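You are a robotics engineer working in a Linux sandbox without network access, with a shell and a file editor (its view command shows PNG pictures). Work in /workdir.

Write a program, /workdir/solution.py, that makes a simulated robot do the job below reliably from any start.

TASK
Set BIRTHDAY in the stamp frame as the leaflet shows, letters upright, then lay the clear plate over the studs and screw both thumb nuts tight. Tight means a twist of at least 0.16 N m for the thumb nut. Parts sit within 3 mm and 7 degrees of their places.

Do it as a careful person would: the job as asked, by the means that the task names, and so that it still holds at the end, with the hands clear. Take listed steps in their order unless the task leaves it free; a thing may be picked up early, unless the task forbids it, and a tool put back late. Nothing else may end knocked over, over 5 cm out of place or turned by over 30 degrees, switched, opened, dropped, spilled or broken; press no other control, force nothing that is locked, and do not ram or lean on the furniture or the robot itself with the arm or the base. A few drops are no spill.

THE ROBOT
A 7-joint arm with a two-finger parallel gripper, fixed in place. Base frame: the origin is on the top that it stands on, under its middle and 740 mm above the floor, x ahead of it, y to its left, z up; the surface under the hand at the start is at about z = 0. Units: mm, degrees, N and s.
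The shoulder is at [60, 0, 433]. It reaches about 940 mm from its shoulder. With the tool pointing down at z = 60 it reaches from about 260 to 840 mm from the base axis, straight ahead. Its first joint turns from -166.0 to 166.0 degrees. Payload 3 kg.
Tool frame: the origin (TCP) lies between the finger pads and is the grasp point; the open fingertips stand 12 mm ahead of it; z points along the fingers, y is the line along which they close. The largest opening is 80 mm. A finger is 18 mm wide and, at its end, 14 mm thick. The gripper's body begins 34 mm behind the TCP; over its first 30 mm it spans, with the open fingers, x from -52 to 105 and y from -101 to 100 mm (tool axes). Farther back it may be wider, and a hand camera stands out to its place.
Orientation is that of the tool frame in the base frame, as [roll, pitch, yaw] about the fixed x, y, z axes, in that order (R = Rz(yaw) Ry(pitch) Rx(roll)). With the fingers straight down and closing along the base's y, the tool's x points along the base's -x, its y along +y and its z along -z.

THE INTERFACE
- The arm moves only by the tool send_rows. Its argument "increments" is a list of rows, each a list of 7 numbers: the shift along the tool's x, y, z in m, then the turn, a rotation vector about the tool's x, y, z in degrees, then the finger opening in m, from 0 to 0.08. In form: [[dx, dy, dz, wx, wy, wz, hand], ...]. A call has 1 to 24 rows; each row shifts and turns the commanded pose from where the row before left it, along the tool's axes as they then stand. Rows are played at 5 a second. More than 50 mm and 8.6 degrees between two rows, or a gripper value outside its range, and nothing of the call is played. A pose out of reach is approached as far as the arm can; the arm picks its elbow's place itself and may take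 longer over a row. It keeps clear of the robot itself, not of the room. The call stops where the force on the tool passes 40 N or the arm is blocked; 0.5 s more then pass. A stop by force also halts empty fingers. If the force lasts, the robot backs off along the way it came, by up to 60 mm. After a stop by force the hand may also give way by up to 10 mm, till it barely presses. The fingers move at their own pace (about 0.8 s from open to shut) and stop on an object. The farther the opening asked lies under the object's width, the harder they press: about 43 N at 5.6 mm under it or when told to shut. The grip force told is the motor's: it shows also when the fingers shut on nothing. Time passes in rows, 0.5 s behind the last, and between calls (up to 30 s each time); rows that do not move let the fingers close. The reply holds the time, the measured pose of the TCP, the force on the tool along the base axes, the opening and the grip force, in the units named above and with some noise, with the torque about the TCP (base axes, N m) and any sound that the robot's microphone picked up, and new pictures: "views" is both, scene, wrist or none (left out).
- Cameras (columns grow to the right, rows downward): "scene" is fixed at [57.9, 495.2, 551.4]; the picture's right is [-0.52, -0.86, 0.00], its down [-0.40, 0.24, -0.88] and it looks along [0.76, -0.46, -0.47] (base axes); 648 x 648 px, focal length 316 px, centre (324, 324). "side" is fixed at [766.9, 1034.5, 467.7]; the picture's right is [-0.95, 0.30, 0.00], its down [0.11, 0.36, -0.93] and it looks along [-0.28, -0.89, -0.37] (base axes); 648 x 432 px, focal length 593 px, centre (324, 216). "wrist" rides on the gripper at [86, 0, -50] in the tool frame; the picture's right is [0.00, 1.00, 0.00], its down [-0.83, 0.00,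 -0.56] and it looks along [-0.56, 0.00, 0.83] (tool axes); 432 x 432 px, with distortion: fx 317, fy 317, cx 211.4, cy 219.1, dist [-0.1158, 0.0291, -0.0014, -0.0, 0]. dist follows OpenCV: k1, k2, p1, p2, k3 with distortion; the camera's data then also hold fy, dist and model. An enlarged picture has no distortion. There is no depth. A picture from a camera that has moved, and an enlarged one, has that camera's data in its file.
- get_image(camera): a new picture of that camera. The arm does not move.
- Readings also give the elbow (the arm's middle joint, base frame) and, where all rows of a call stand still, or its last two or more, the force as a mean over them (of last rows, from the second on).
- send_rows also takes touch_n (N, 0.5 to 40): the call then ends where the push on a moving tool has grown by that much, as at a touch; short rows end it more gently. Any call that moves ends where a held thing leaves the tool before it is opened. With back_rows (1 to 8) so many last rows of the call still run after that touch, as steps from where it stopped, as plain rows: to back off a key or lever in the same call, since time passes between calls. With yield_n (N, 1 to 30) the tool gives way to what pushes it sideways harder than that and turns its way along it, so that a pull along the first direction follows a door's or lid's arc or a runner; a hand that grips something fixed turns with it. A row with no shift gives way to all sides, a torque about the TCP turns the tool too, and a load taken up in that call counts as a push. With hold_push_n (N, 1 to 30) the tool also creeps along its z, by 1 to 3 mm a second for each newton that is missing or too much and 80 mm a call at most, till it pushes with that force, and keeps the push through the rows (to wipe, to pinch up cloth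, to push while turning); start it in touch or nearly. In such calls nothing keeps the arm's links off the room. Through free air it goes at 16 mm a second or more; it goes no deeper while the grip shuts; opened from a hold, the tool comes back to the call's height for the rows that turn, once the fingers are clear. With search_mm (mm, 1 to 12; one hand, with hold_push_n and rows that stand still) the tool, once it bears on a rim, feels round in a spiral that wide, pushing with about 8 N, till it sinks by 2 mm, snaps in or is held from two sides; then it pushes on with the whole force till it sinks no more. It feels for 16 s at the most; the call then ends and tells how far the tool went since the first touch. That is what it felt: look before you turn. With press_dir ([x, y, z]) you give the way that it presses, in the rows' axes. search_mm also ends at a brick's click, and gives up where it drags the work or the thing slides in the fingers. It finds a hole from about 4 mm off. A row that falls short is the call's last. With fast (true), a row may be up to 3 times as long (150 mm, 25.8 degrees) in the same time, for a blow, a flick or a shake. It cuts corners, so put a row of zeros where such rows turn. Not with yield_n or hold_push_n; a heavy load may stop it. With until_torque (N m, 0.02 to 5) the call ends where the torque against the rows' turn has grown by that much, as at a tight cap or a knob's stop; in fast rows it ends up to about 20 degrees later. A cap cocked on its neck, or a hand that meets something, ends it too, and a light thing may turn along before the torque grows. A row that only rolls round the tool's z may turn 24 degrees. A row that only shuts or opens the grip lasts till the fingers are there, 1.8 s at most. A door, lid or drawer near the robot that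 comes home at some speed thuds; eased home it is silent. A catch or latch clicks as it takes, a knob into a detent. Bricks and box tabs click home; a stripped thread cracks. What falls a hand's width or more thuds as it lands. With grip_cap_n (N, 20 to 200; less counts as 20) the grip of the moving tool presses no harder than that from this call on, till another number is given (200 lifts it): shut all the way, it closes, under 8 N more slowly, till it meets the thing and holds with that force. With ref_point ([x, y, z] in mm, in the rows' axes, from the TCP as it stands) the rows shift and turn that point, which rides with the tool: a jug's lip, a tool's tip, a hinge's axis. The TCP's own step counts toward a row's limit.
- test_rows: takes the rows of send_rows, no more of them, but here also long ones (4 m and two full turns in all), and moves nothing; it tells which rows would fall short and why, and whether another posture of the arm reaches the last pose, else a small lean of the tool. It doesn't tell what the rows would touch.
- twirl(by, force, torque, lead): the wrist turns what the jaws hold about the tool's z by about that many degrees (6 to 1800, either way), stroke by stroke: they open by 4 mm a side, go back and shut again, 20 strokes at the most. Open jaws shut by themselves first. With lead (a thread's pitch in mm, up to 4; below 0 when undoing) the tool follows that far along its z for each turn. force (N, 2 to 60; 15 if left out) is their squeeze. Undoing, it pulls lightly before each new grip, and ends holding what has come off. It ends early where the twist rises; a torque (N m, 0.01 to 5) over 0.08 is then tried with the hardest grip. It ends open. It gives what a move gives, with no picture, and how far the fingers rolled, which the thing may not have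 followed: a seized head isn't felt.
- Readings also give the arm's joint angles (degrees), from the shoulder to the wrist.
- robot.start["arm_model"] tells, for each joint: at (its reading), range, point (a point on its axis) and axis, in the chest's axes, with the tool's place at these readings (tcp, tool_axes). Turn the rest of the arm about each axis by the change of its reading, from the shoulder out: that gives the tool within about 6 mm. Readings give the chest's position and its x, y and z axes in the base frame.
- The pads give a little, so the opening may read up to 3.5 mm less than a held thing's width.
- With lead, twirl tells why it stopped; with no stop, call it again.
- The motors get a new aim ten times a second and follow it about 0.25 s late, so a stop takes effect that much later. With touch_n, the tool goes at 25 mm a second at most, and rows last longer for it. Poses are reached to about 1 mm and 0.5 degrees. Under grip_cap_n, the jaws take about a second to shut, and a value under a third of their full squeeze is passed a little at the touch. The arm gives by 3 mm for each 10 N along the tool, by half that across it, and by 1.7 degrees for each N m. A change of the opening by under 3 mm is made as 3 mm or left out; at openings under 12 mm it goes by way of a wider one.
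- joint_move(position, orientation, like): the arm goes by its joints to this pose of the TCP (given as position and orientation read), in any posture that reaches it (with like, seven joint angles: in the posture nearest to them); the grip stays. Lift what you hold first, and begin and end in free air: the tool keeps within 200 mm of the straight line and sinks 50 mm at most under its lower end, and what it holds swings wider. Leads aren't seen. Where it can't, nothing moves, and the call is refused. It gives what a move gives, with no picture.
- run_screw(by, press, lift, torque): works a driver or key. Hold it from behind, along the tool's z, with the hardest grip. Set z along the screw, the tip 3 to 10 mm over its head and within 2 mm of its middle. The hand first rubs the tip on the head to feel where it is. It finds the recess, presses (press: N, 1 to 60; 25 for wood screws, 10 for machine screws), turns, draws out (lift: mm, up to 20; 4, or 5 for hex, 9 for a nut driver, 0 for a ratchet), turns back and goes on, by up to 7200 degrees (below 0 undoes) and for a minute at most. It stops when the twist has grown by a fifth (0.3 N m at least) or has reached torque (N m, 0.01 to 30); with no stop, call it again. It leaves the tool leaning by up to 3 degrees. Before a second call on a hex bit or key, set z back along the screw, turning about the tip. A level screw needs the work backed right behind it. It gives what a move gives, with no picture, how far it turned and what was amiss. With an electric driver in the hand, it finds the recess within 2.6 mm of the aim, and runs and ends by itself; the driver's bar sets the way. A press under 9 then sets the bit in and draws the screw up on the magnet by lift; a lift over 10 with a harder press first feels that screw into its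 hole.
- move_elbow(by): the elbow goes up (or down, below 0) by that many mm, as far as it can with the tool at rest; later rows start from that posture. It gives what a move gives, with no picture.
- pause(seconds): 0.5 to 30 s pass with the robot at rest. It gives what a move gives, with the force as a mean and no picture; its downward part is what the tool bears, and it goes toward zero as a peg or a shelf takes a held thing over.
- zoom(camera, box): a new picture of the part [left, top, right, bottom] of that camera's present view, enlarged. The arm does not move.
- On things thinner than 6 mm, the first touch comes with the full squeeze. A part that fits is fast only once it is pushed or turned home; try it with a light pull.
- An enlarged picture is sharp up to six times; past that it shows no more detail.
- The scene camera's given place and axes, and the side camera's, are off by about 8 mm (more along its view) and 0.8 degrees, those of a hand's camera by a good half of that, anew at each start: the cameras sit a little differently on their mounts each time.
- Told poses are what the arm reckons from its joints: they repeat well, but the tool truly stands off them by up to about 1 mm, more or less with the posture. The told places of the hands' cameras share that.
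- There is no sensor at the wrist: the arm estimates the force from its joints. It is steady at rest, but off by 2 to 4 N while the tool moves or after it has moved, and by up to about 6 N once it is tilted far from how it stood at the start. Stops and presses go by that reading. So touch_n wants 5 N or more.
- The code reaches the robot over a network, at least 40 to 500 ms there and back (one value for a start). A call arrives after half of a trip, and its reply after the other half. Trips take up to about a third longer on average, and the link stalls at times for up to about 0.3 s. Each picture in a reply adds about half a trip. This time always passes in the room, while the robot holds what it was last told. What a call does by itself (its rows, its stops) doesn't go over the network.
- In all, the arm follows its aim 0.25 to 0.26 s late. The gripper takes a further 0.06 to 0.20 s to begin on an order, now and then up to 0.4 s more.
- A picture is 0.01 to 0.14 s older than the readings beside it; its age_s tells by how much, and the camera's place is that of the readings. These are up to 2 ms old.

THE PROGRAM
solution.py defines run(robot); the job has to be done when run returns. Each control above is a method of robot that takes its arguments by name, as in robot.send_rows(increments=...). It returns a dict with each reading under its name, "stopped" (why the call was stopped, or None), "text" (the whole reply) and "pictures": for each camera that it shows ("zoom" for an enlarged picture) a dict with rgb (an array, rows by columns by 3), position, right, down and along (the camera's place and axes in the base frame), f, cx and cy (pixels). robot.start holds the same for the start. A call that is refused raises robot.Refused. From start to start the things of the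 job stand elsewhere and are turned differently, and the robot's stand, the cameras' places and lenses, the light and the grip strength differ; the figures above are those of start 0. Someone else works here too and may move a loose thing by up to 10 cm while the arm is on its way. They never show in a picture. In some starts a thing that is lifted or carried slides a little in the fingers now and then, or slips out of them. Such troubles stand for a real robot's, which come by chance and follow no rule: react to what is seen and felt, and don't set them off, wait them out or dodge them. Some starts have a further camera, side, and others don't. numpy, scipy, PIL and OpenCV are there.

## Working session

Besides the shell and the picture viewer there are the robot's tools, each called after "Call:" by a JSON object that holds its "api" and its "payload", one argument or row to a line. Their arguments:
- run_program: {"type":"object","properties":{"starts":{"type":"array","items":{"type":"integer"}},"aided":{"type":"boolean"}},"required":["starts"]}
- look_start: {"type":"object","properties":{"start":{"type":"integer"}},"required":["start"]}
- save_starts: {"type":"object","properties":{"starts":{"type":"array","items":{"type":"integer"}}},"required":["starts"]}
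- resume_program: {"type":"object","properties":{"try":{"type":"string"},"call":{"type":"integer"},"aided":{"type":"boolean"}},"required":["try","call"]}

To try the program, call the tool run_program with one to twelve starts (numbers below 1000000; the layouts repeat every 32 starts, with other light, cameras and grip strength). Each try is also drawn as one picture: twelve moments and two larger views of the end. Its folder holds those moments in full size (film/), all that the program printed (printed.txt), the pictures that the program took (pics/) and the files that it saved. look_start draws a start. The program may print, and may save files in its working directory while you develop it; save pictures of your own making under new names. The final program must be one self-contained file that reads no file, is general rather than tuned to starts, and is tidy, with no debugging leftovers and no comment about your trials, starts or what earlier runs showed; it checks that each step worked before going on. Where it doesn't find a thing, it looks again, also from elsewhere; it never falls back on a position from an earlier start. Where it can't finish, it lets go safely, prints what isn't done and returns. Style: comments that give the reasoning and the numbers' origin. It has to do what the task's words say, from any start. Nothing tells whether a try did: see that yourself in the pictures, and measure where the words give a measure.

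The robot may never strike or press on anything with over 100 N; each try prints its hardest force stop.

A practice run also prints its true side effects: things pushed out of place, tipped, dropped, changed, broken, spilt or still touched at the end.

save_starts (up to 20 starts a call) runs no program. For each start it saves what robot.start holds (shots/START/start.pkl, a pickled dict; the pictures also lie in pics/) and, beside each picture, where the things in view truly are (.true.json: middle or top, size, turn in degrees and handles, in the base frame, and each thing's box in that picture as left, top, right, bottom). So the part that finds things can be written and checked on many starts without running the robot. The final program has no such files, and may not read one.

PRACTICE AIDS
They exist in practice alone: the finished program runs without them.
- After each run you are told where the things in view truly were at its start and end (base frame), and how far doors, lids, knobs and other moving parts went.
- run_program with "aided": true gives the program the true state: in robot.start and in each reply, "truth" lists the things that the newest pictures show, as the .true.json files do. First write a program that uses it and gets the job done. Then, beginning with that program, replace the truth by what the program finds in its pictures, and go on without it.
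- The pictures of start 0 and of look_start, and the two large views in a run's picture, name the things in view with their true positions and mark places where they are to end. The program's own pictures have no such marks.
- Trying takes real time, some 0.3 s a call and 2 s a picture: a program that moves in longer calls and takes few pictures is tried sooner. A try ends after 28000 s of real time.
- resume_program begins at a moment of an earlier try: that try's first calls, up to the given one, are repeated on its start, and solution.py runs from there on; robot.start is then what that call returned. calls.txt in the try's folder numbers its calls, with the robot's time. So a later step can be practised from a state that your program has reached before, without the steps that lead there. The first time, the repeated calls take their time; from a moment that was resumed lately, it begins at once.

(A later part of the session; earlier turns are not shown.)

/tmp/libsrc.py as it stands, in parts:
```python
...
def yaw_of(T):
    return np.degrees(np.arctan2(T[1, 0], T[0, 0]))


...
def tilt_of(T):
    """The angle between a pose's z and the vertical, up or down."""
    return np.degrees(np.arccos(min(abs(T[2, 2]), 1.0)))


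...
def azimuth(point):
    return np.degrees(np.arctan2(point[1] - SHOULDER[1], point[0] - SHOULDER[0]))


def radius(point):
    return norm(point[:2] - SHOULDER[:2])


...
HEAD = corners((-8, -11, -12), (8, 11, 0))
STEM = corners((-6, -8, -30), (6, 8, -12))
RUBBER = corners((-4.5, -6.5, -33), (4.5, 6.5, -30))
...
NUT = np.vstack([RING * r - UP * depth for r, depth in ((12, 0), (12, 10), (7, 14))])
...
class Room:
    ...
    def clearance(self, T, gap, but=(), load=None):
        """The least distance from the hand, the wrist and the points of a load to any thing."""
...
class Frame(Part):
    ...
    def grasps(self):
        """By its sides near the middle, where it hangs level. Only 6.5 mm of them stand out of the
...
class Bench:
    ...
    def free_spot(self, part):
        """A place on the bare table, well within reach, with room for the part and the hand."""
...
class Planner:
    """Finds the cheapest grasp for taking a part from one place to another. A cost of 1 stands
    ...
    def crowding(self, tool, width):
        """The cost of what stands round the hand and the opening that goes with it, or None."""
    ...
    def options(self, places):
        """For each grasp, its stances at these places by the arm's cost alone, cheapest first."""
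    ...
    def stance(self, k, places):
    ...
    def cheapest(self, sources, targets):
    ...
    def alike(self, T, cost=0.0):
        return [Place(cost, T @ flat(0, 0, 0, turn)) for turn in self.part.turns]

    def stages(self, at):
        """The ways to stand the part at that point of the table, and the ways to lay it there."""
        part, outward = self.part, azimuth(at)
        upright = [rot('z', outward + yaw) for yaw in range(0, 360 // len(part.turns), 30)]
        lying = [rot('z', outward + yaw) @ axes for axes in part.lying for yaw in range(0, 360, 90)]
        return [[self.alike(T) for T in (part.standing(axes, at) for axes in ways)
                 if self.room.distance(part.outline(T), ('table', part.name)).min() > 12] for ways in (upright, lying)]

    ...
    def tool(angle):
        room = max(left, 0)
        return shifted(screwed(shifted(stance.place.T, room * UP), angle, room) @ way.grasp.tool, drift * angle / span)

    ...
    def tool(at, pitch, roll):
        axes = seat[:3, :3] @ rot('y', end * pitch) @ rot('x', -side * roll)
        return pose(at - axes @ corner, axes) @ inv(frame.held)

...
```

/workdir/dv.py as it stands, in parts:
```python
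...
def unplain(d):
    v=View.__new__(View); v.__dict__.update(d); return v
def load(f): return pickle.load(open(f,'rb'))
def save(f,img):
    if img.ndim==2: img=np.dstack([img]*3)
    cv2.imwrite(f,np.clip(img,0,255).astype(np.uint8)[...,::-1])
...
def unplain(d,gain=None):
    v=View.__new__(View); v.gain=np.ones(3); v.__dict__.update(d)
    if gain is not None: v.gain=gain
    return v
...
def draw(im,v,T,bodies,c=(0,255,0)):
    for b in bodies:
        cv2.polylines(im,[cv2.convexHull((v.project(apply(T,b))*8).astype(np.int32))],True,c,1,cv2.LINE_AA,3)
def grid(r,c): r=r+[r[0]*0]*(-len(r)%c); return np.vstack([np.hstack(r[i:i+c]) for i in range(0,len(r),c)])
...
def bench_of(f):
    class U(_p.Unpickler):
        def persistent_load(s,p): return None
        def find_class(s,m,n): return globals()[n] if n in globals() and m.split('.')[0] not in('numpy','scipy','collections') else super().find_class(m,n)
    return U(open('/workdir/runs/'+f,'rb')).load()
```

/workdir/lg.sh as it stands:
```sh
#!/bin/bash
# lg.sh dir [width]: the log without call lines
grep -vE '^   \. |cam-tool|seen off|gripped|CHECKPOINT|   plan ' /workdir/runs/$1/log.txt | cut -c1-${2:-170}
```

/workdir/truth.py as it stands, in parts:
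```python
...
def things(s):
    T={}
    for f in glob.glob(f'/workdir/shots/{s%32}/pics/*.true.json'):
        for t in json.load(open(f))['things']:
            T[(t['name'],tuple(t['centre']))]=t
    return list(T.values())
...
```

```bash
cd /workdir; for s in 6 13 17 18 29; do echo "=== $s"; ./lg.sh 033_start$s 140 | grep  "wall\|corner\|lowered\|TROUBLE\|MOVE frame" | head -24; done
```

```text
=== 6
MOVE frame stage cost 1.3 width 44 tool in part [-2.08  0.    8.08] lean 10 10 start 0.7 end 0.3 place 0.0 cpu 40
MOVE frame final cost 1.3 width 44 tool in part [2.08 0.   8.08] lean 10 10 start 0.3 end 0.7 place 0.0 cpu 42
TROUBLE the arm was stopped: stopped in row 1: the held thing left the tool; the commanded pose is now the measured one
MOVE frame final cost 1.3 width 44 tool in part [2.08 0.   8.08] lean 10 10 start 0.3 end 0.7 place 0.0 cpu 45
   wall [544.6 619.7  49.3] [2.1, -0.6, -1.2] True
   wall [547.1 617.4  49.5] [0.4, -1.3, -1.5] True
   corner [ 0.11 -0.92  5.46]
   lowered 0.37649357577765485 [1.9, -0.7, 1.5]
TROUBLE the frame does not sit in its holder
MOVE frame final cost 1.7 width 44 tool in part [2.08 0.   8.08] lean 10 10 start 0.6 end 0.7 place 0.0 cpu 50
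   wall [544.5 619.2  49. ] [1.5, -0.1, -1.4] True
   wall [546.7 617.3  49.4] [-1.2, -0.6, -0.8] True
   corner [ 0.65 -0.81  5.71]
   lowered 0.2783677477462483 [-0.4, -1.2, -0.2]
TROUBLE the frame does not sit in its holder
MOVE frame final cost 1.7 width 44 tool in part [2.08 0.   8.08] lean 10 10 start 0.7 end 0.7 place 0.0 cpu 56
   wall [544.3 618.8  49.7] [1.5, -1.2, -0.7] True
   wall [546.1 617.2  49.2] [0.0, 1.1, -2.0] True
   corner [ 0.93 -1.36  4.81]
   lowered -0.03379142090134479 [2.1, -1.9, -0.5]
TROUBLE the frame does not sit in its holder
MOVE frame final cost 1.7 width 44 tool in part [2.08 0.   8.08] lean 10 10 start 0.7 end 0.7 place 0.0 cpu 61
   wall [544.4 619.   49. ] [1.5, -0.6, -1.7] True
   wall [546.6 617.   49.2] [-0.1, -1.2, -1.7] True
=== 13
MOVE frame stage cost 1.2 width 44 tool in part [-2.08  0.    8.08] lean 10 10 start 0.7 end 0.3 place 0.0 cpu 42
MOVE frame final cost 1.2 width 44 tool in part [2.08 0.   8.08] lean 10 10 start 0.3 end 0.7 place 0.0 cpu 43
   wall [613.4 551.   48.8] [0.1, 1.9, -2.5] True
   wall [611.5 553.6  48.6] [2.4, 0.0, -2.5] True
   corner [0.95 0.67 5.14]
   lowered 0.07031670034928794 [-1.1, -1.4, 3.6]
TROUBLE the frame does not sit in its holder
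MOVE frame final cost 1.6 width 44 tool in part [2.08 0.   8.08] lean 10 10 start 0.7 end 0.7 place 0.0 cpu 49
   wall [613.2 550.5  49.2] [0.6, 1.6, -2.4] True
   wall [610.7 553.2  48.4] [2.2, -0.8, -3.4] True
   corner [0.46 0.37 4.57]
   lowered 0.2642871310162036 [-1.5, 2.1, -2.2]
TROUBLE the frame does not sit in its holder
MOVE frame final cost 1.6 width 44 tool in part [2.08 0.   8.08] lean 10 10 start 0.7 end 0.7 place 0.0 cpu 54
   wall [613.5 551.2  49.3] [0.3, 1.4, -4.3] True
   wall [611.2 553.6  48.7] [0.6, 0.5, -3.2] True
   corner [0.87 0.75 4.88]
   lowered 0.0660407535647991 [0.1, 2.6, 3.5]
TROUBLE the frame does not sit in its holder
MOVE frame final cost 1.6 width 44 tool in part [2.08 0.   8.08] lean 10 10 start 0.7 end 0.7 place 0.0 cpu 60
   wall [612.7 550.2  48.7] [0.4, 1.4, -4.4] True
   wall [610.5 552.8  48.1] [0.9, -1.1, -3.9] True
   corner [1.04 0.95 4.16]
   lowered 0.0663259842603594 [-1.8, 1.4, -2.1]
=== 17
TROUBLE the peg Y is not seated
TROUBLE the arm was stopped: stopped in row 5: the held thing left the tool; the commanded pose is now the measured one
MOVE frame stage cost 1.2 width 44 tool in part [-2.08  0.    8.08] lean 10 10 start 0.7 end 0.3 place 0.0 cpu 46
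MOVE frame final cost 1.2 width 44 tool in part [2.08 0.   8.08] lean 10 10 start 0.3 end 0.7 place 0.0 cpu 48
   wall [823.4 154.3  49.6] [2.3, 0.6, -2.6] True
   wall [823.5 150.7  49.7] [3.0, 5.5, -2.2] False
   corner [0.37 4.06 4.7 ]
   lowered 0.7646823674001126 [-1.9, 2.8, -3.1]
TROUBLE the frame does not sit in its holder
MOVE frame final cost 1.6 width 44 tool in part [2.08 0.   8.08] lean 10 10 start 0.7 end 0.7 place 0.0 cpu 53
   wall [823.5 154.1  49. ] [1.4, 0.4, -4.3] True
   wall [823.7 151.2  48.4] [1.7, 1.3, -3.8] True
   corner [ 0.66 -0.78  4.41]
   lowered 0.3792099830663602 [-1.4, -1.0, -1.1]
TROUBLE the frame does not sit in its holder
MOVE frame final cost 1.6 width 44 tool in part [2.08 0.   8.08] lean 10 10 start 0.6 end 0.7 place 0.0 cpu 59
   wall [822.9 154.2  49.6] [2.2, -0.9, -4.3] True
   wall [823.5 150.8  50.1] [1.5, 0.6, -3.7] True
   corner [ 0.46 -0.42  6.46]
   lowered -0.12555513207383484 [-1.1, 0.7, 0.7]
TROUBLE the frame does not sit in its holder
MOVE frame final cost 1.6 width 44 tool in part [2.08 0.   8.08] lean 10 10 start 0.6 end 0.7 place 0.0 cpu 65
   wall [823.  154.3  49.5] [1.0, 0.7, -4.1] True
   wall [823.2 150.8  49.3] [1.2, 0.9, -3.4] True
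=== 18
MOVE frame stage cost 2.6 width 44 tool in part [-24.1    0.     9.05] lean 19 19 start 1.0 end 0.5 place 0.0 cpu 35
MOVE frame final cost 2.6 width 44 tool in part [24.1   0.    9.05] lean 19 19 start 0.5 end 1.0 place 0.0 cpu 36
   wall [599.8 605.   49.7] [0.1, 0.2, -1.8] True
   wall [602.1 603.3  49.2] [-1.3, 1.7, -1.7] True
   corner [-0.04 -0.85  4.75]
   lowered 0.1826182331737094 [-2.2, -1.5, 2.7]
TROUBLE the frame does not sit in its holder
MOVE frame final cost 3.1 width 44 tool in part [24.1   0.    9.05] lean 19 19 start 1.0 end 1.0 place 0.0 cpu 40
   wall [599.5 604.7  50. ] [0.7, 1.6, -2.0] True
   wall [601.9 602.9  49.5] [-1.7, 0.3, -1.7] True
   corner [ 0.52 -0.95  5.32]
   lowered 0.5398327727228605 [0.6, -2.8, 2.1]
TROUBLE the frame does not sit in its holder
MOVE frame final cost 3.1 width 44 tool in part [24.1   0.    9.05] lean 19 19 start 1.0 end 1.0 place 0.0 cpu 44
   wall [599.1 604.7  50.1] [0.5, 0.1, -2.6] True
   wall [601.5 602.4  49.1] [-0.9, 0.6, -1.7] True
   corner [ 0.59 -0.78  4.57]
   lowered 0.3861817396823888 [-1.2, -1.4, 1.6]
TROUBLE the frame does not sit in its holder
MOVE frame final cost 3.1 width 44 tool in part [24.1   0.    9.05] lean 19 19 start 1.0 end 1.0 place 0.0 cpu 49
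   wall [599.2 605.6  49.4] [-0.2, 0.7, -1.0] True
   wall [601.8 602.9  48.8] [-4.4, 3.9, -0.1] False
   corner [-0.12  3.14  5.71]
   lowered -0.001272930661958327 [-3.3, 0.0, 1.2]
=== 29
MOVE frame stage cost 1.2 width 44 tool in part [-2.08  0.    8.08] lean 10 10 start 0.6 end 0.3 place 0.0 cpu 39
MOVE frame final cost 1.2 width 44 tool in part [2.08 0.   8.08] lean 10 10 start 0.3 end 0.6 place 0.0 cpu 41
   wall [613.5 552.5  49.1] [-0.8, 3.1, -1.7] True
   wall [611.5 554.9  48.3] [-0.3, 1.9, -0.8] True
   corner [0.03 0.94 5.01]
   lowered 0.8887003261416844 [1.8, 5.5, -1.6]
TROUBLE the frame does not sit in its holder
MOVE frame final cost 1.6 width 44 tool in part [2.08 0.   8.08] lean 10 10 start 0.6 end 0.6 place 0.0 cpu 47
TROUBLE the arm was stopped: stopped in row 1: the held thing left the tool; the commanded pose is now the measured one
MOVE frame final cost 1.6 width 44 tool in part [2.08 0.   8.08] lean 10 10 start 0.7 end 0.6 place 0.0 cpu 50
TROUBLE the arm was stopped: stopped in row 4: the held thing left the tool; the commanded pose is now the measured one
MOVE frame final cost 1.2 width 44 tool in part [2.08 0.   8.08] lean 10 10 start 0.3 end 0.6 place 0.0 cpu 54
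   wall [612.  551.5  49.9] [-0.4, 4.3, 0.2] True
   wall [610.1 553.8  49.6] [1.2, 0.7, 0.1] True
   corner [1.35 1.2  4.91]
   lowered -0.045056482417813015 [-2.1, 6.5, 3.7]
TROUBLE the frame does not sit in its holder
MOVE frame final cost 1.6 width 44 tool in part [2.08 0.   8.08] lean 10 10 start 0.7 end 0.6 place 0.0 cpu 60
   wall [611.9 551.4  50.4] [-0.4, 3.7, -1.7] True
   wall [609.8 554.1  50.8] [0.5, 3.3, -2.0] True
   corner [0.96 0.99 5.73]
   lowered -0.31227851597487444 [-2.2, 5.4, 3.4]
TROUBLE the frame does not sit in its holder
MOVE frame final cost 1.6 width 44 tool in part [2.08 0.   8.08] lean 10 10 start 0.7 end 0.6 place 0.0 cpu 65
```

```bash
cd /workdir; cat > /tmp/f1.py <<'E'
from dv import *
import sys
ims=[]
for f in sys.argv[1:]:
    name,v,point,floors,T=load('runs/'+f)
    v=unplain(v)
    im=v.rgb.copy()
    draw(im,v,T,(HEAD,STEM,RUBBER) if 'peg' in name else (NUT,))
    im=cv2.resize(im,(400,400)); cv2.putText(im,f[4:-4],(5,15),0,.5,(255,255,255),1)
    ims.append(im)
    print(f,name,point,floors,T[:3,3],tilt_of(T),v.eye)
save('pics/f1.jpg',grid(ims,4))
E
python /tmp/f1.py 033_start19/fallen76.pkl 033_start19/fallen206.pkl 033_start21/fallen{88,250,255,261,264,269,274}.pkl 033_start23/fallen82.pkl $(cd runs; ls 033_start11/fallen*.pkl | head -2)
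grep -o "purple[^;]*" runs/033_start19/truth.txt | sort | uniq -c | head; grep -o "red[^;]*" runs/033_start21/truth.txt | sort | uniq -c | head;  grep -o "[^;]*nut[^;]*" runs/033_start23/truth.txt | sort | uniq -c | sort -rn| head -4; cat truth.py
```

```text
033_start19/fallen76.pkl peg A [632.77  80.46  20.  ] [0.0] [641.07  79.32   9.21] 84.0 [523.42  59.56 232.66]
033_start19/fallen206.pkl peg A [621.69  79.94   7.17] [0.0] [636.85  79.53   2.76] 2.200232916998617 [531.81  78.48 125.17]
033_start21/fallen88.pkl peg B [553.69 201.76  20.  ] [0.0] [557.87 196.09   9.21] 84.0 [452.2  160.93 228.87]
033_start21/fallen250.pkl peg B [561.   215.23   7.17] [0.0] [555.91 194.89  14.76] 80.6242444122695 [556.37 184.83 159.56]
033_start21/fallen255.pkl peg B [559.5  213.79  11.58] [0.0] [558.76 205.57   0.  ] 0.0 [547.72 105.16 110.05]
033_start21/fallen261.pkl peg B [554.13 201.75  20.  ] [0.0] [558.01 195.62   9.21] 84.0 [435.16 159.91 274.43]
033_start21/fallen264.pkl peg B [561.29 214.74   7.17] [0.0] [556.58 194.74  12.6 ] 84.123540431326 [556.73 184.69 159.82]
033_start21/fallen269.pkl peg B [559.91 213.85  10.6 ] [0.0] [557.59 193.93  15.09] 88.79945909073984 [572.65 164.1  152.82]
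033_start21/fallen274.pkl peg B [561.28 213.07  14.68] [0.0] [558.77 201.6    2.04] 1.2748379481478331 [565.86 190.41 170.21]
033_start23/fallen82.pkl second nut [775.99 275.97  20.  ] [0.0, np.float64(9.0)] [780.56 281.92  16.2 ] 54.40968911029318 [672.76 235.51 227.74]
033_start11/fallen527.pkl second nut [380.55 279.33   9.87] [0.0, np.float64(9.0)] [376.42 282.81  15.97] 40.778680721532695 [397.24 220.73 149.  ]
033_start11/fallen85.pkl second nut [376.05 279.06  20.  ] [0.0, np.float64(9.0)] [376.82 282.92  15.97] 40.36115886587547 [294.09 210.15 231.72]
    222 purple letter peg [625.0, 80.0, 8.0] -2.0 84
     29 red brush head [286.0, -187.0, 34.0] 45.0 0
    282 red letter peg [560.0, 210.0, 10.0] 17.0 81
    309  thumb nut [712.0, -19.0, 7.0] -87.0 0
    289  thumb nut [780.0, 275.0, 11.0] 120.0 55
    194  thumb nut [780.0, 275.0, 11.0] 120.0 54
     24  thumb nut [692.0, 105.0, 54.0] -112.0 0
import json,pickle,glob,numpy as np
def things(s):
    T={}
    for f in glob.glob(f'/workdir/shots/{s%32}/pics/*.true.json'):
        for t in json.load(open(f))['things']:
            T[(t['name'],tuple(t['centre']))]=t
    return list(T.values())
def frame(s):
    T={t['name']:t for t in things(s)}
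    if 'stamp frame' in T: t=T['stamp frame']; return np.array(t['centre'][:2]),t['yaw'],True
    if 'letter rack' in T:
        t=T['letter rack']; a=np.radians(round(t['yaw']/45)*45); u=np.array([np.cos(a),np.sin(a)]); v=np.array([-u[1],u[0]])
        return np.array(t['centre'][:2])+280*u+15*v,np.degrees(a),False
    return None,None,False
```

View /workdir/pics/f1.jpg

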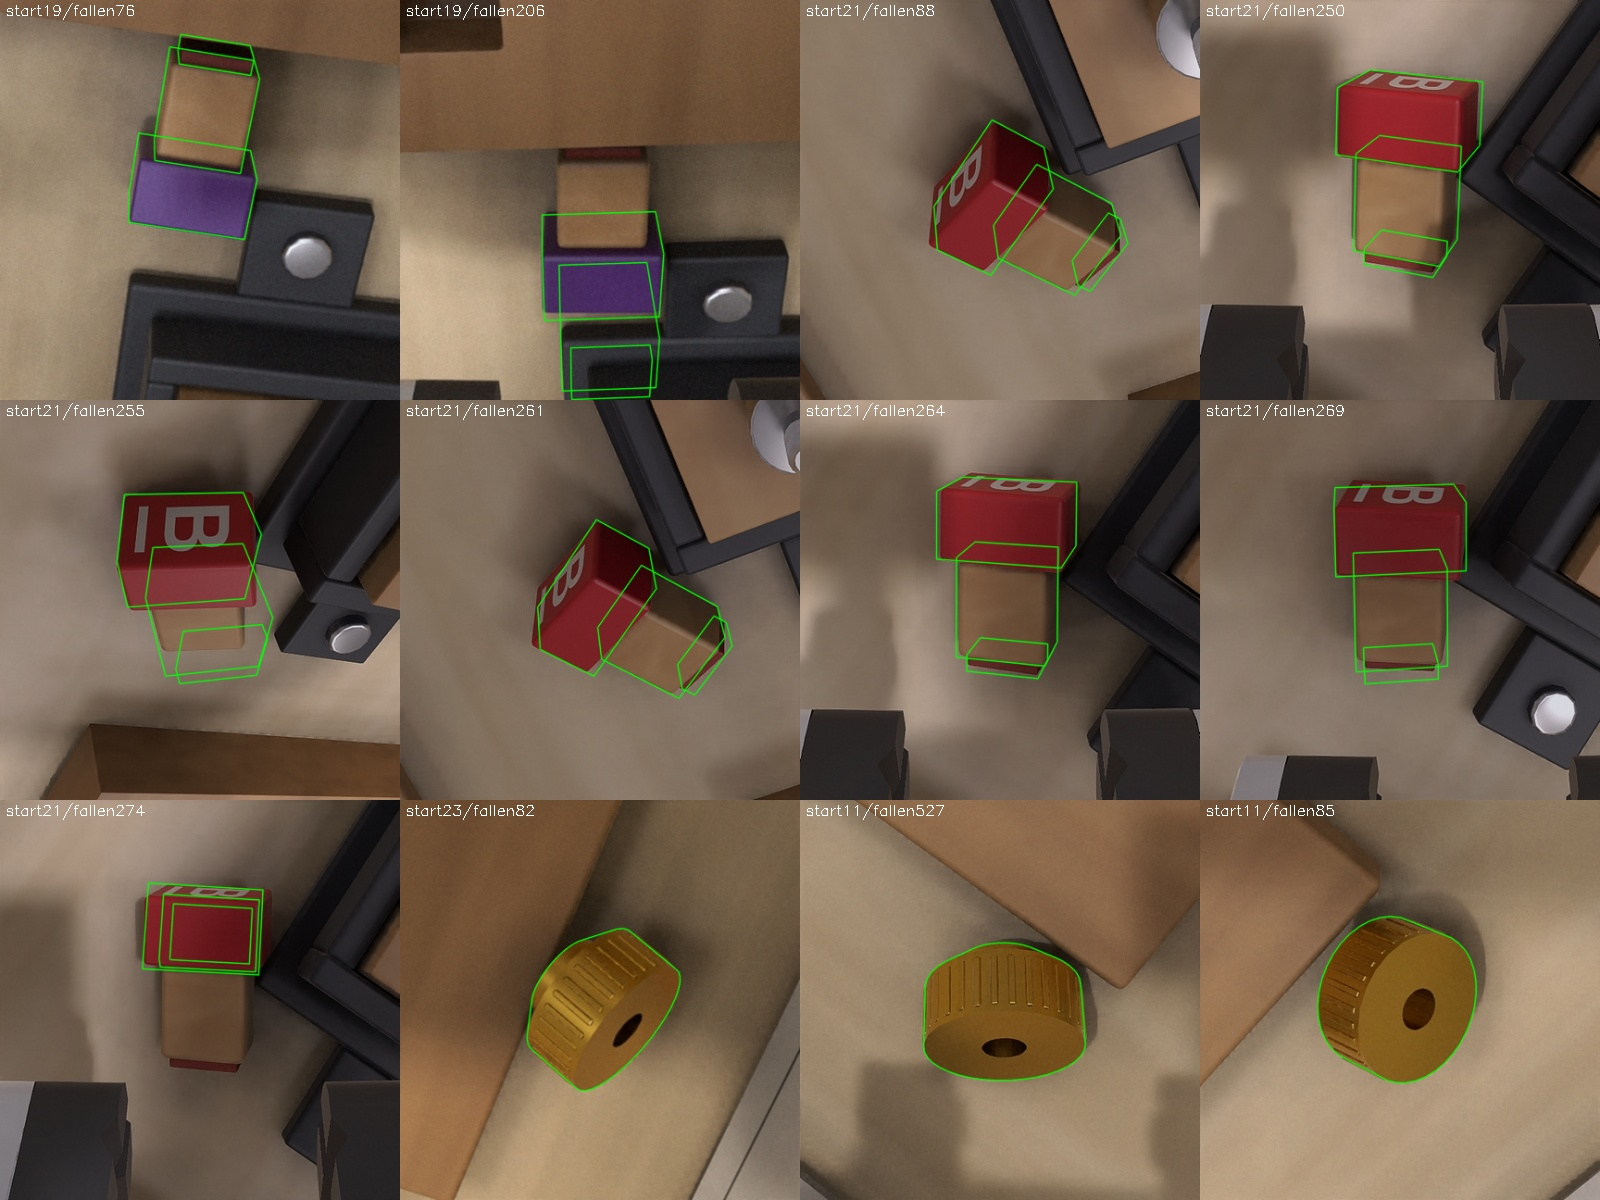

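```bash
cd /workdir; cat > /tmp/f2.py <<'E'
from dv import *
b=bench_of('033_start23/ck467.pkl')
nut=b.nuts[1]; print(nut.T, radius(nut.T[:3,3]), azimuth(nut.T[:3,3]))
P=Planner(b.room,nut)
here=P.alike(nut.T)
opt=P.options(here)[0]
print(len(opt),'grasps within reach')
rows=[]
for k,r in opt.items():
    for cost,place,tools in r:
        T=tools[0]
        cl={n:b.room.clearance(T,29,[m for m in b.room.things if m not in (n,)]+[]) if n in('table','board','leaflets','plate','wall') and b.room.things[n][0] else None for n in ('table','board','leaflets')}
        rows.append((min(cl.values()),cost,k,tilt_of(T),cl,T))
rows.sort(key=lambda r:-r[0])
for r in rows[:14]: print('%.1f cost %.1f k %d lean %d'%r[:4],{k:round(v,1) for k,v in r[4].items()}, r[5][:3,3], r[5][:3,1], r[5][:3,2], P.crowding(r[5],23))
for n in ('board','leaflets'):
    for T,h in b.room.things[n][0]: print(n,T[:3,3],yaw_of(T),h)
E
python /tmp/f2.py; python - <<'E'
import truth
for t in truth.things(23):
    if any(k in t['name'] for k in('board','leaflet','nut','plate','tray')): print(t)
E
```

```text
[[ -0.06   0.99   0.09 780.56]
 [ -0.58  -0.11   0.81 281.92]
 [  0.81  -0.     0.58  16.2 ]
 [  0.     0.     0.     1.  ]] 773.7439490153168 21.368114996079303
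51 grasps within reach
5.2 cost 0.4 k 71 lean 16 {'table': np.float64(5.5), 'board': np.float64(5.6), 'leaflets': np.float64(5.2)} [777.09 276.21  24.79] [-0.94  0.26 -0.21] [ 0.25  0.14 -0.96] (0.0, 35)
4.8 cost 0.5 k 68 lean 20 {'table': np.float64(4.8), 'board': np.float64(4.8), 'leaflets': np.float64(9.6)} [776.87 275.22  24.54] [-0.94  0.26 -0.21] [ 0.27  0.22 -0.94] (0.0, 35)
4.2 cost 0.8 k 77 lean 0 {'table': np.float64(13.2), 'board': np.float64(4.2), 'leaflets': np.float64(17.0)} [780.09 277.76  25.29] [-0.99  0.11 -0.  ] [ 0.    0.01 -1.  ] (0.0, 35)
4.1 cost 0.6 k 65 lean 24 {'table': np.float64(4.1), 'board': np.float64(4.1), 'leaflets': np.float64(13.9)} [776.68 274.25  24.21] [-0.94  0.26 -0.21] [ 0.29  0.3  -0.91] (0.0, 35)
3.4 cost 0.5 k 74 lean 5 {'table': np.float64(12.4), 'board': np.float64(3.4), 'leaflets': np.float64(19.2)} [779.98 276.72  25.24] [-0.99  0.11 -0.  ] [ 0.01  0.1  -1.  ] (0.0, 35)
3.4 cost 0.7 k 62 lean 29 {'table': np.float64(3.4), 'board': np.float64(3.4), 'leaflets': np.float64(14.8)} [776.52 273.3   23.79] [-0.94  0.26 -0.21] [ 0.3   0.38 -0.87] (0.0, 35)
2.7 cost 0.4 k 70 lean 16 {'table': np.float64(2.7), 'board': np.float64(2.7), 'leaflets': np.float64(3.2)} [777.84 276.63  21.91] [-0.94  0.26 -0.21] [ 0.25  0.14 -0.96] (np.float64(0.0064551662118788045), 35)
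2.6 cost 0.4 k 71 lean 10 {'table': np.float64(11.6), 'board': np.float64(2.6), 'leaflets': np.float64(19.7)} [779.86 275.69  25.09] [-0.99  0.11 -0.  ] [ 0.02  0.18 -0.98] (0.0, 35)
2.0 cost 0.5 k 67 lean 20 {'table': np.float64(2.0), 'board': np.float64(2.0), 'leaflets': np.float64(7.4)} [777.68 275.88  21.73] [-0.94  0.26 -0.21] [ 0.27  0.22 -0.94] (np.float64(0.3261907691760495), 35)
1.9 cost 0.4 k 68 lean 15 {'table': np.float64(10.9), 'board': np.float64(1.9), 'leaflets': np.float64(20.3)} [779.75 274.67  24.85] [-0.99  0.11 -0.  ] [ 0.03  0.27 -0.96] (np.float64(0.06286381760658255), 35)
1.3 cost 0.6 k 64 lean 24 {'table': np.float64(1.3), 'board': np.float64(1.4), 'leaflets': np.float64(11.5)} [777.54 275.15  21.48] [-0.94  0.26 -0.21] [ 0.29  0.3  -0.91] (np.float64(0.647261333943387), 35)
1.2 cost 0.8 k 59 lean 33 {'table': np.float64(1.2), 'board': np.float64(2.7), 'leaflets': np.float64(15.5)} [776.38 272.39  23.29] [-0.94  0.26 -0.21] [ 0.31  0.46 -0.83] (np.float64(0.383989011418727), 35)
1.1 cost 0.5 k 65 lean 20 {'table': np.float64(10.1), 'board': np.float64(1.1), 'leaflets': np.float64(20.9)} [779.64 273.69  24.53] [-0.99  0.11 -0.  ] [ 0.04  0.35 -0.94] (np.float64(0.43603266221359327), 35)
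0.8 cost 0.3 k 74 lean 13 {'table': np.float64(6.3), 'board': np.float64(5.6), 'leaflets': np.float64(0.8)} [777.33 277.22  24.95] [-0.94  0.26 -0.21] [ 0.23  0.05 -0.97] (np.float64(1.2366670916738514), 35)
board [646.36 230.44   4.5 ] -0.3201612593828846 [180.   37.5   4.5]
board [531.36 231.08   9.  ] -0.3201612593828846 [ 8. 30.  9.]
board [651.36 230.41   9.  ] -0.3201612593828846 [ 8. 30.  9.]
leaflets [713.62 482.08  74.51] 1.6798387406171151 [220.   101.5  163.92]
leaflets [1288.57  492.07   79.52] 1.6798387406171151 [325.   110.   163.92]
{'name': 'clear clamp plate', 'centre': [593.0, 230.0, 21.0], 'size': [200.0, 30.0, 6.0], 'yaw': 0.0, 'tilt': 0, 'foot_top_z': [18.0, 24.0], 'box': [222, 281, 268, 301]}
{'name': 'thumb nut', 'centre': [712.0, -19.0, 7.0], 'size': [24.0, 24.0, 14.0], 'yaw': -87.0, 'tilt': 0, 'foot_top_z': [0.0, 14.0], 'box': [295, 312, 302, 318]}
{'name': 'thumb nut', 'centre': [780.0, 275.0, 11.0], 'size': [24.0, 24.0, 14.0], 'yaw': 120.0, 'tilt': 55, 'foot_top_z': [-6.0, 28.0]}
{'name': 'birthday stamp leaflet', 'centre': [709.0, 400.0, 133.0], 'size': [420.0, 193.0, 265.0], 'yaw': 1.0, 'tilt': 0, 'foot_top_z': [0.0, 265.0], 'box': [187, 198, 301, 293]}
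{'name': 'clamp board', 'centre': [648.0, 230.0, 9.0], 'size': [360.0, 75.0, 18.0], 'yaw': 0.0, 'tilt': 0, 'foot_top_z': [0.0, 18.0], 'box': [215, 271, 297, 310]}
```

```bash
cd /workdir; cat > /tmp/f3.py <<'E'
from dv import *
b=bench_of('033_start23/ck467.pkl')
nut=b.nuts[1]
P=Planner(b.room,nut)
here=P.alike(nut.T)
spot=b.free_spot(nut); print(spot, radius(spot))
upright,lying=P.stages(spot); print(len(upright),len(lying))
for st in upright+lying:
    f=P.cheapest(here,st); s=P.cheapest(st,sum(upright[::2],[]))
    print(f and round(f.cost,1), s and round(s.cost,1))
E
python /tmp/f3.py
```

```text
[622.52 -97.43   0.  ] 570.899302641471
1 8
None 0.0
1.5 None
1.5 None
1.5 None
1.5 None
1.5 None
1.5 None
1.5 None
1.5 None
```

```bash
cd /workdir; cat >> /tmp/f3.py <<'E'
up=upright[0]
for st in lying[:4]:
    s,e=P.options(st)[0],P.options(up)[0]
    ks=[k for k in s if k in e]
    print([(k,round(np.degrees(np.arccos(-nut.grasps[k].tool[2,2]))),P.stance(k,st) and round(P.stance(k,st).cost,1),P.stance(k,up) and round(P.stance(k,up).cost,1)) for k in ks])
k=ks[-1]
for c,pl,tools in e[k][:3]:
    T=tools[0]; print(c,T[:3,3],T[:3,2],T[:3,0],{n:round(b.room.clearance(T,29,[m for m in b.room.things if m!=n]),1) for n in b.room.things if b.room.things[n][0]})
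E
python /tmp/f3.py | tail -8
```

```text
1.5 None
[(78, 50, np.float64(1.2), None), (79, 50, np.float64(1.0), None), (80, 50, np.float64(1.0), None), (81, 45, np.float64(1.4), None), (82, 45, np.float64(1.1), None), (83, 45, np.float64(1.1), None), (135, 45, None, None), (136, 45, None, None), (137, 45, None, np.float64(1.1)), (138, 50, None, None), (139, 50, None, None), (140, 50, None, np.float64(1.2))]
[(78, 50, np.float64(1.2), None), (79, 50, np.float64(1.0), None), (80, 50, np.float64(1.0), None), (81, 45, np.float64(1.4), None), (82, 45, np.float64(1.1), None), (83, 45, np.float64(1.1), None), (84, 40, np.float64(1.6), None), (85, 40, np.float64(1.3), None), (86, 40, np.float64(1.3), None), (135, 45, None, None), (136, 45, None, None), (137, 45, None, np.float64(1.1)), (138, 50, None, None), (139, 50, None, None), (140, 50, None, np.float64(1.2)), (132, 40, None, None), (133, 40, None, np.float64(1.5)), (134, 40, None, np.float64(1.0))]
[(81, 45, np.float64(1.4), None), (84, 40, np.float64(1.6), None), (85, 40, np.float64(1.3), None), (86, 40, np.float64(1.3), None), (135, 45, None, None), (132, 40, None, None), (133, 40, None, np.float64(1.5)), (134, 40, None, np.float64(1.0))]
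[(78, 50, np.float64(1.2), None), (79, 50, np.float64(1.0), None), (80, 50, np.float64(1.0), None), (81, 45, np.float64(1.4), None), (82, 45, np.float64(1.1), None), (83, 45, np.float64(1.1), None), (84, 40, np.float64(1.6), None), (85, 40, np.float64(1.3), None), (86, 40, np.float64(1.3), None), (135, 45, None, None), (136, 45, None, None), (137, 45, None, np.float64(1.1)), (138, 50, None, None), (139, 50, None, None), (140, 50, None, np.float64(1.2)), (132, 40, None, None), (133, 40, None, np.float64(1.5)), (134, 40, None, np.float64(1.0))]
1.0000000000000002 [630.12 -98.75  18.19] [-0.63  0.11 -0.77] [-0.75  0.13  0.64] {'table': np.float64(3.2), 'stand': np.float64(430.1), 'holder': np.float64(80.2), 'frame': np.float64(91.2), 'rack': np.float64(74.2), 'spares': np.float64(180.0), 'board': np.float64(199.9), 'leaflets': np.float64(307.0), 'wall': np.float64(495.9), 'other kit': np.float64(305.1), 'second nut': np.float64(285.2)}
1.0000000000000002 [630.21 -96.74  18.19] [-0.64 -0.06 -0.77] [-0.76 -0.07  0.64] {'table': np.float64(3.2), 'stand': np.float64(430.9), 'holder': np.float64(65.6), 'frame': np.float64(76.6), 'rack': np.float64(59.9), 'spares': np.float64(158.3), 'board': np.float64(185.6), 'leaflets': np.float64(295.0), 'wall': np.float64(486.7), 'other kit': np.float64(281.1), 'second nut': np.float64(268.7)}
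1.0000000000000002 [629.76 -94.77  18.19] [-0.6  -0.22 -0.77] [-0.72 -0.26  0.64] {'table': np.float64(3.2), 'stand': np.float64(427.8), 'holder': np.float64(62.0), 'frame': np.float64(66.0), 'rack': np.float64(42.6), 'spares': np.float64(137.1), 'board': np.float64(176.2), 'leaflets': np.float64(282.0), 'wall': np.float64(457.9), 'other kit': np.float64(271.0), 'second nut': np.float64(260.3)}
```

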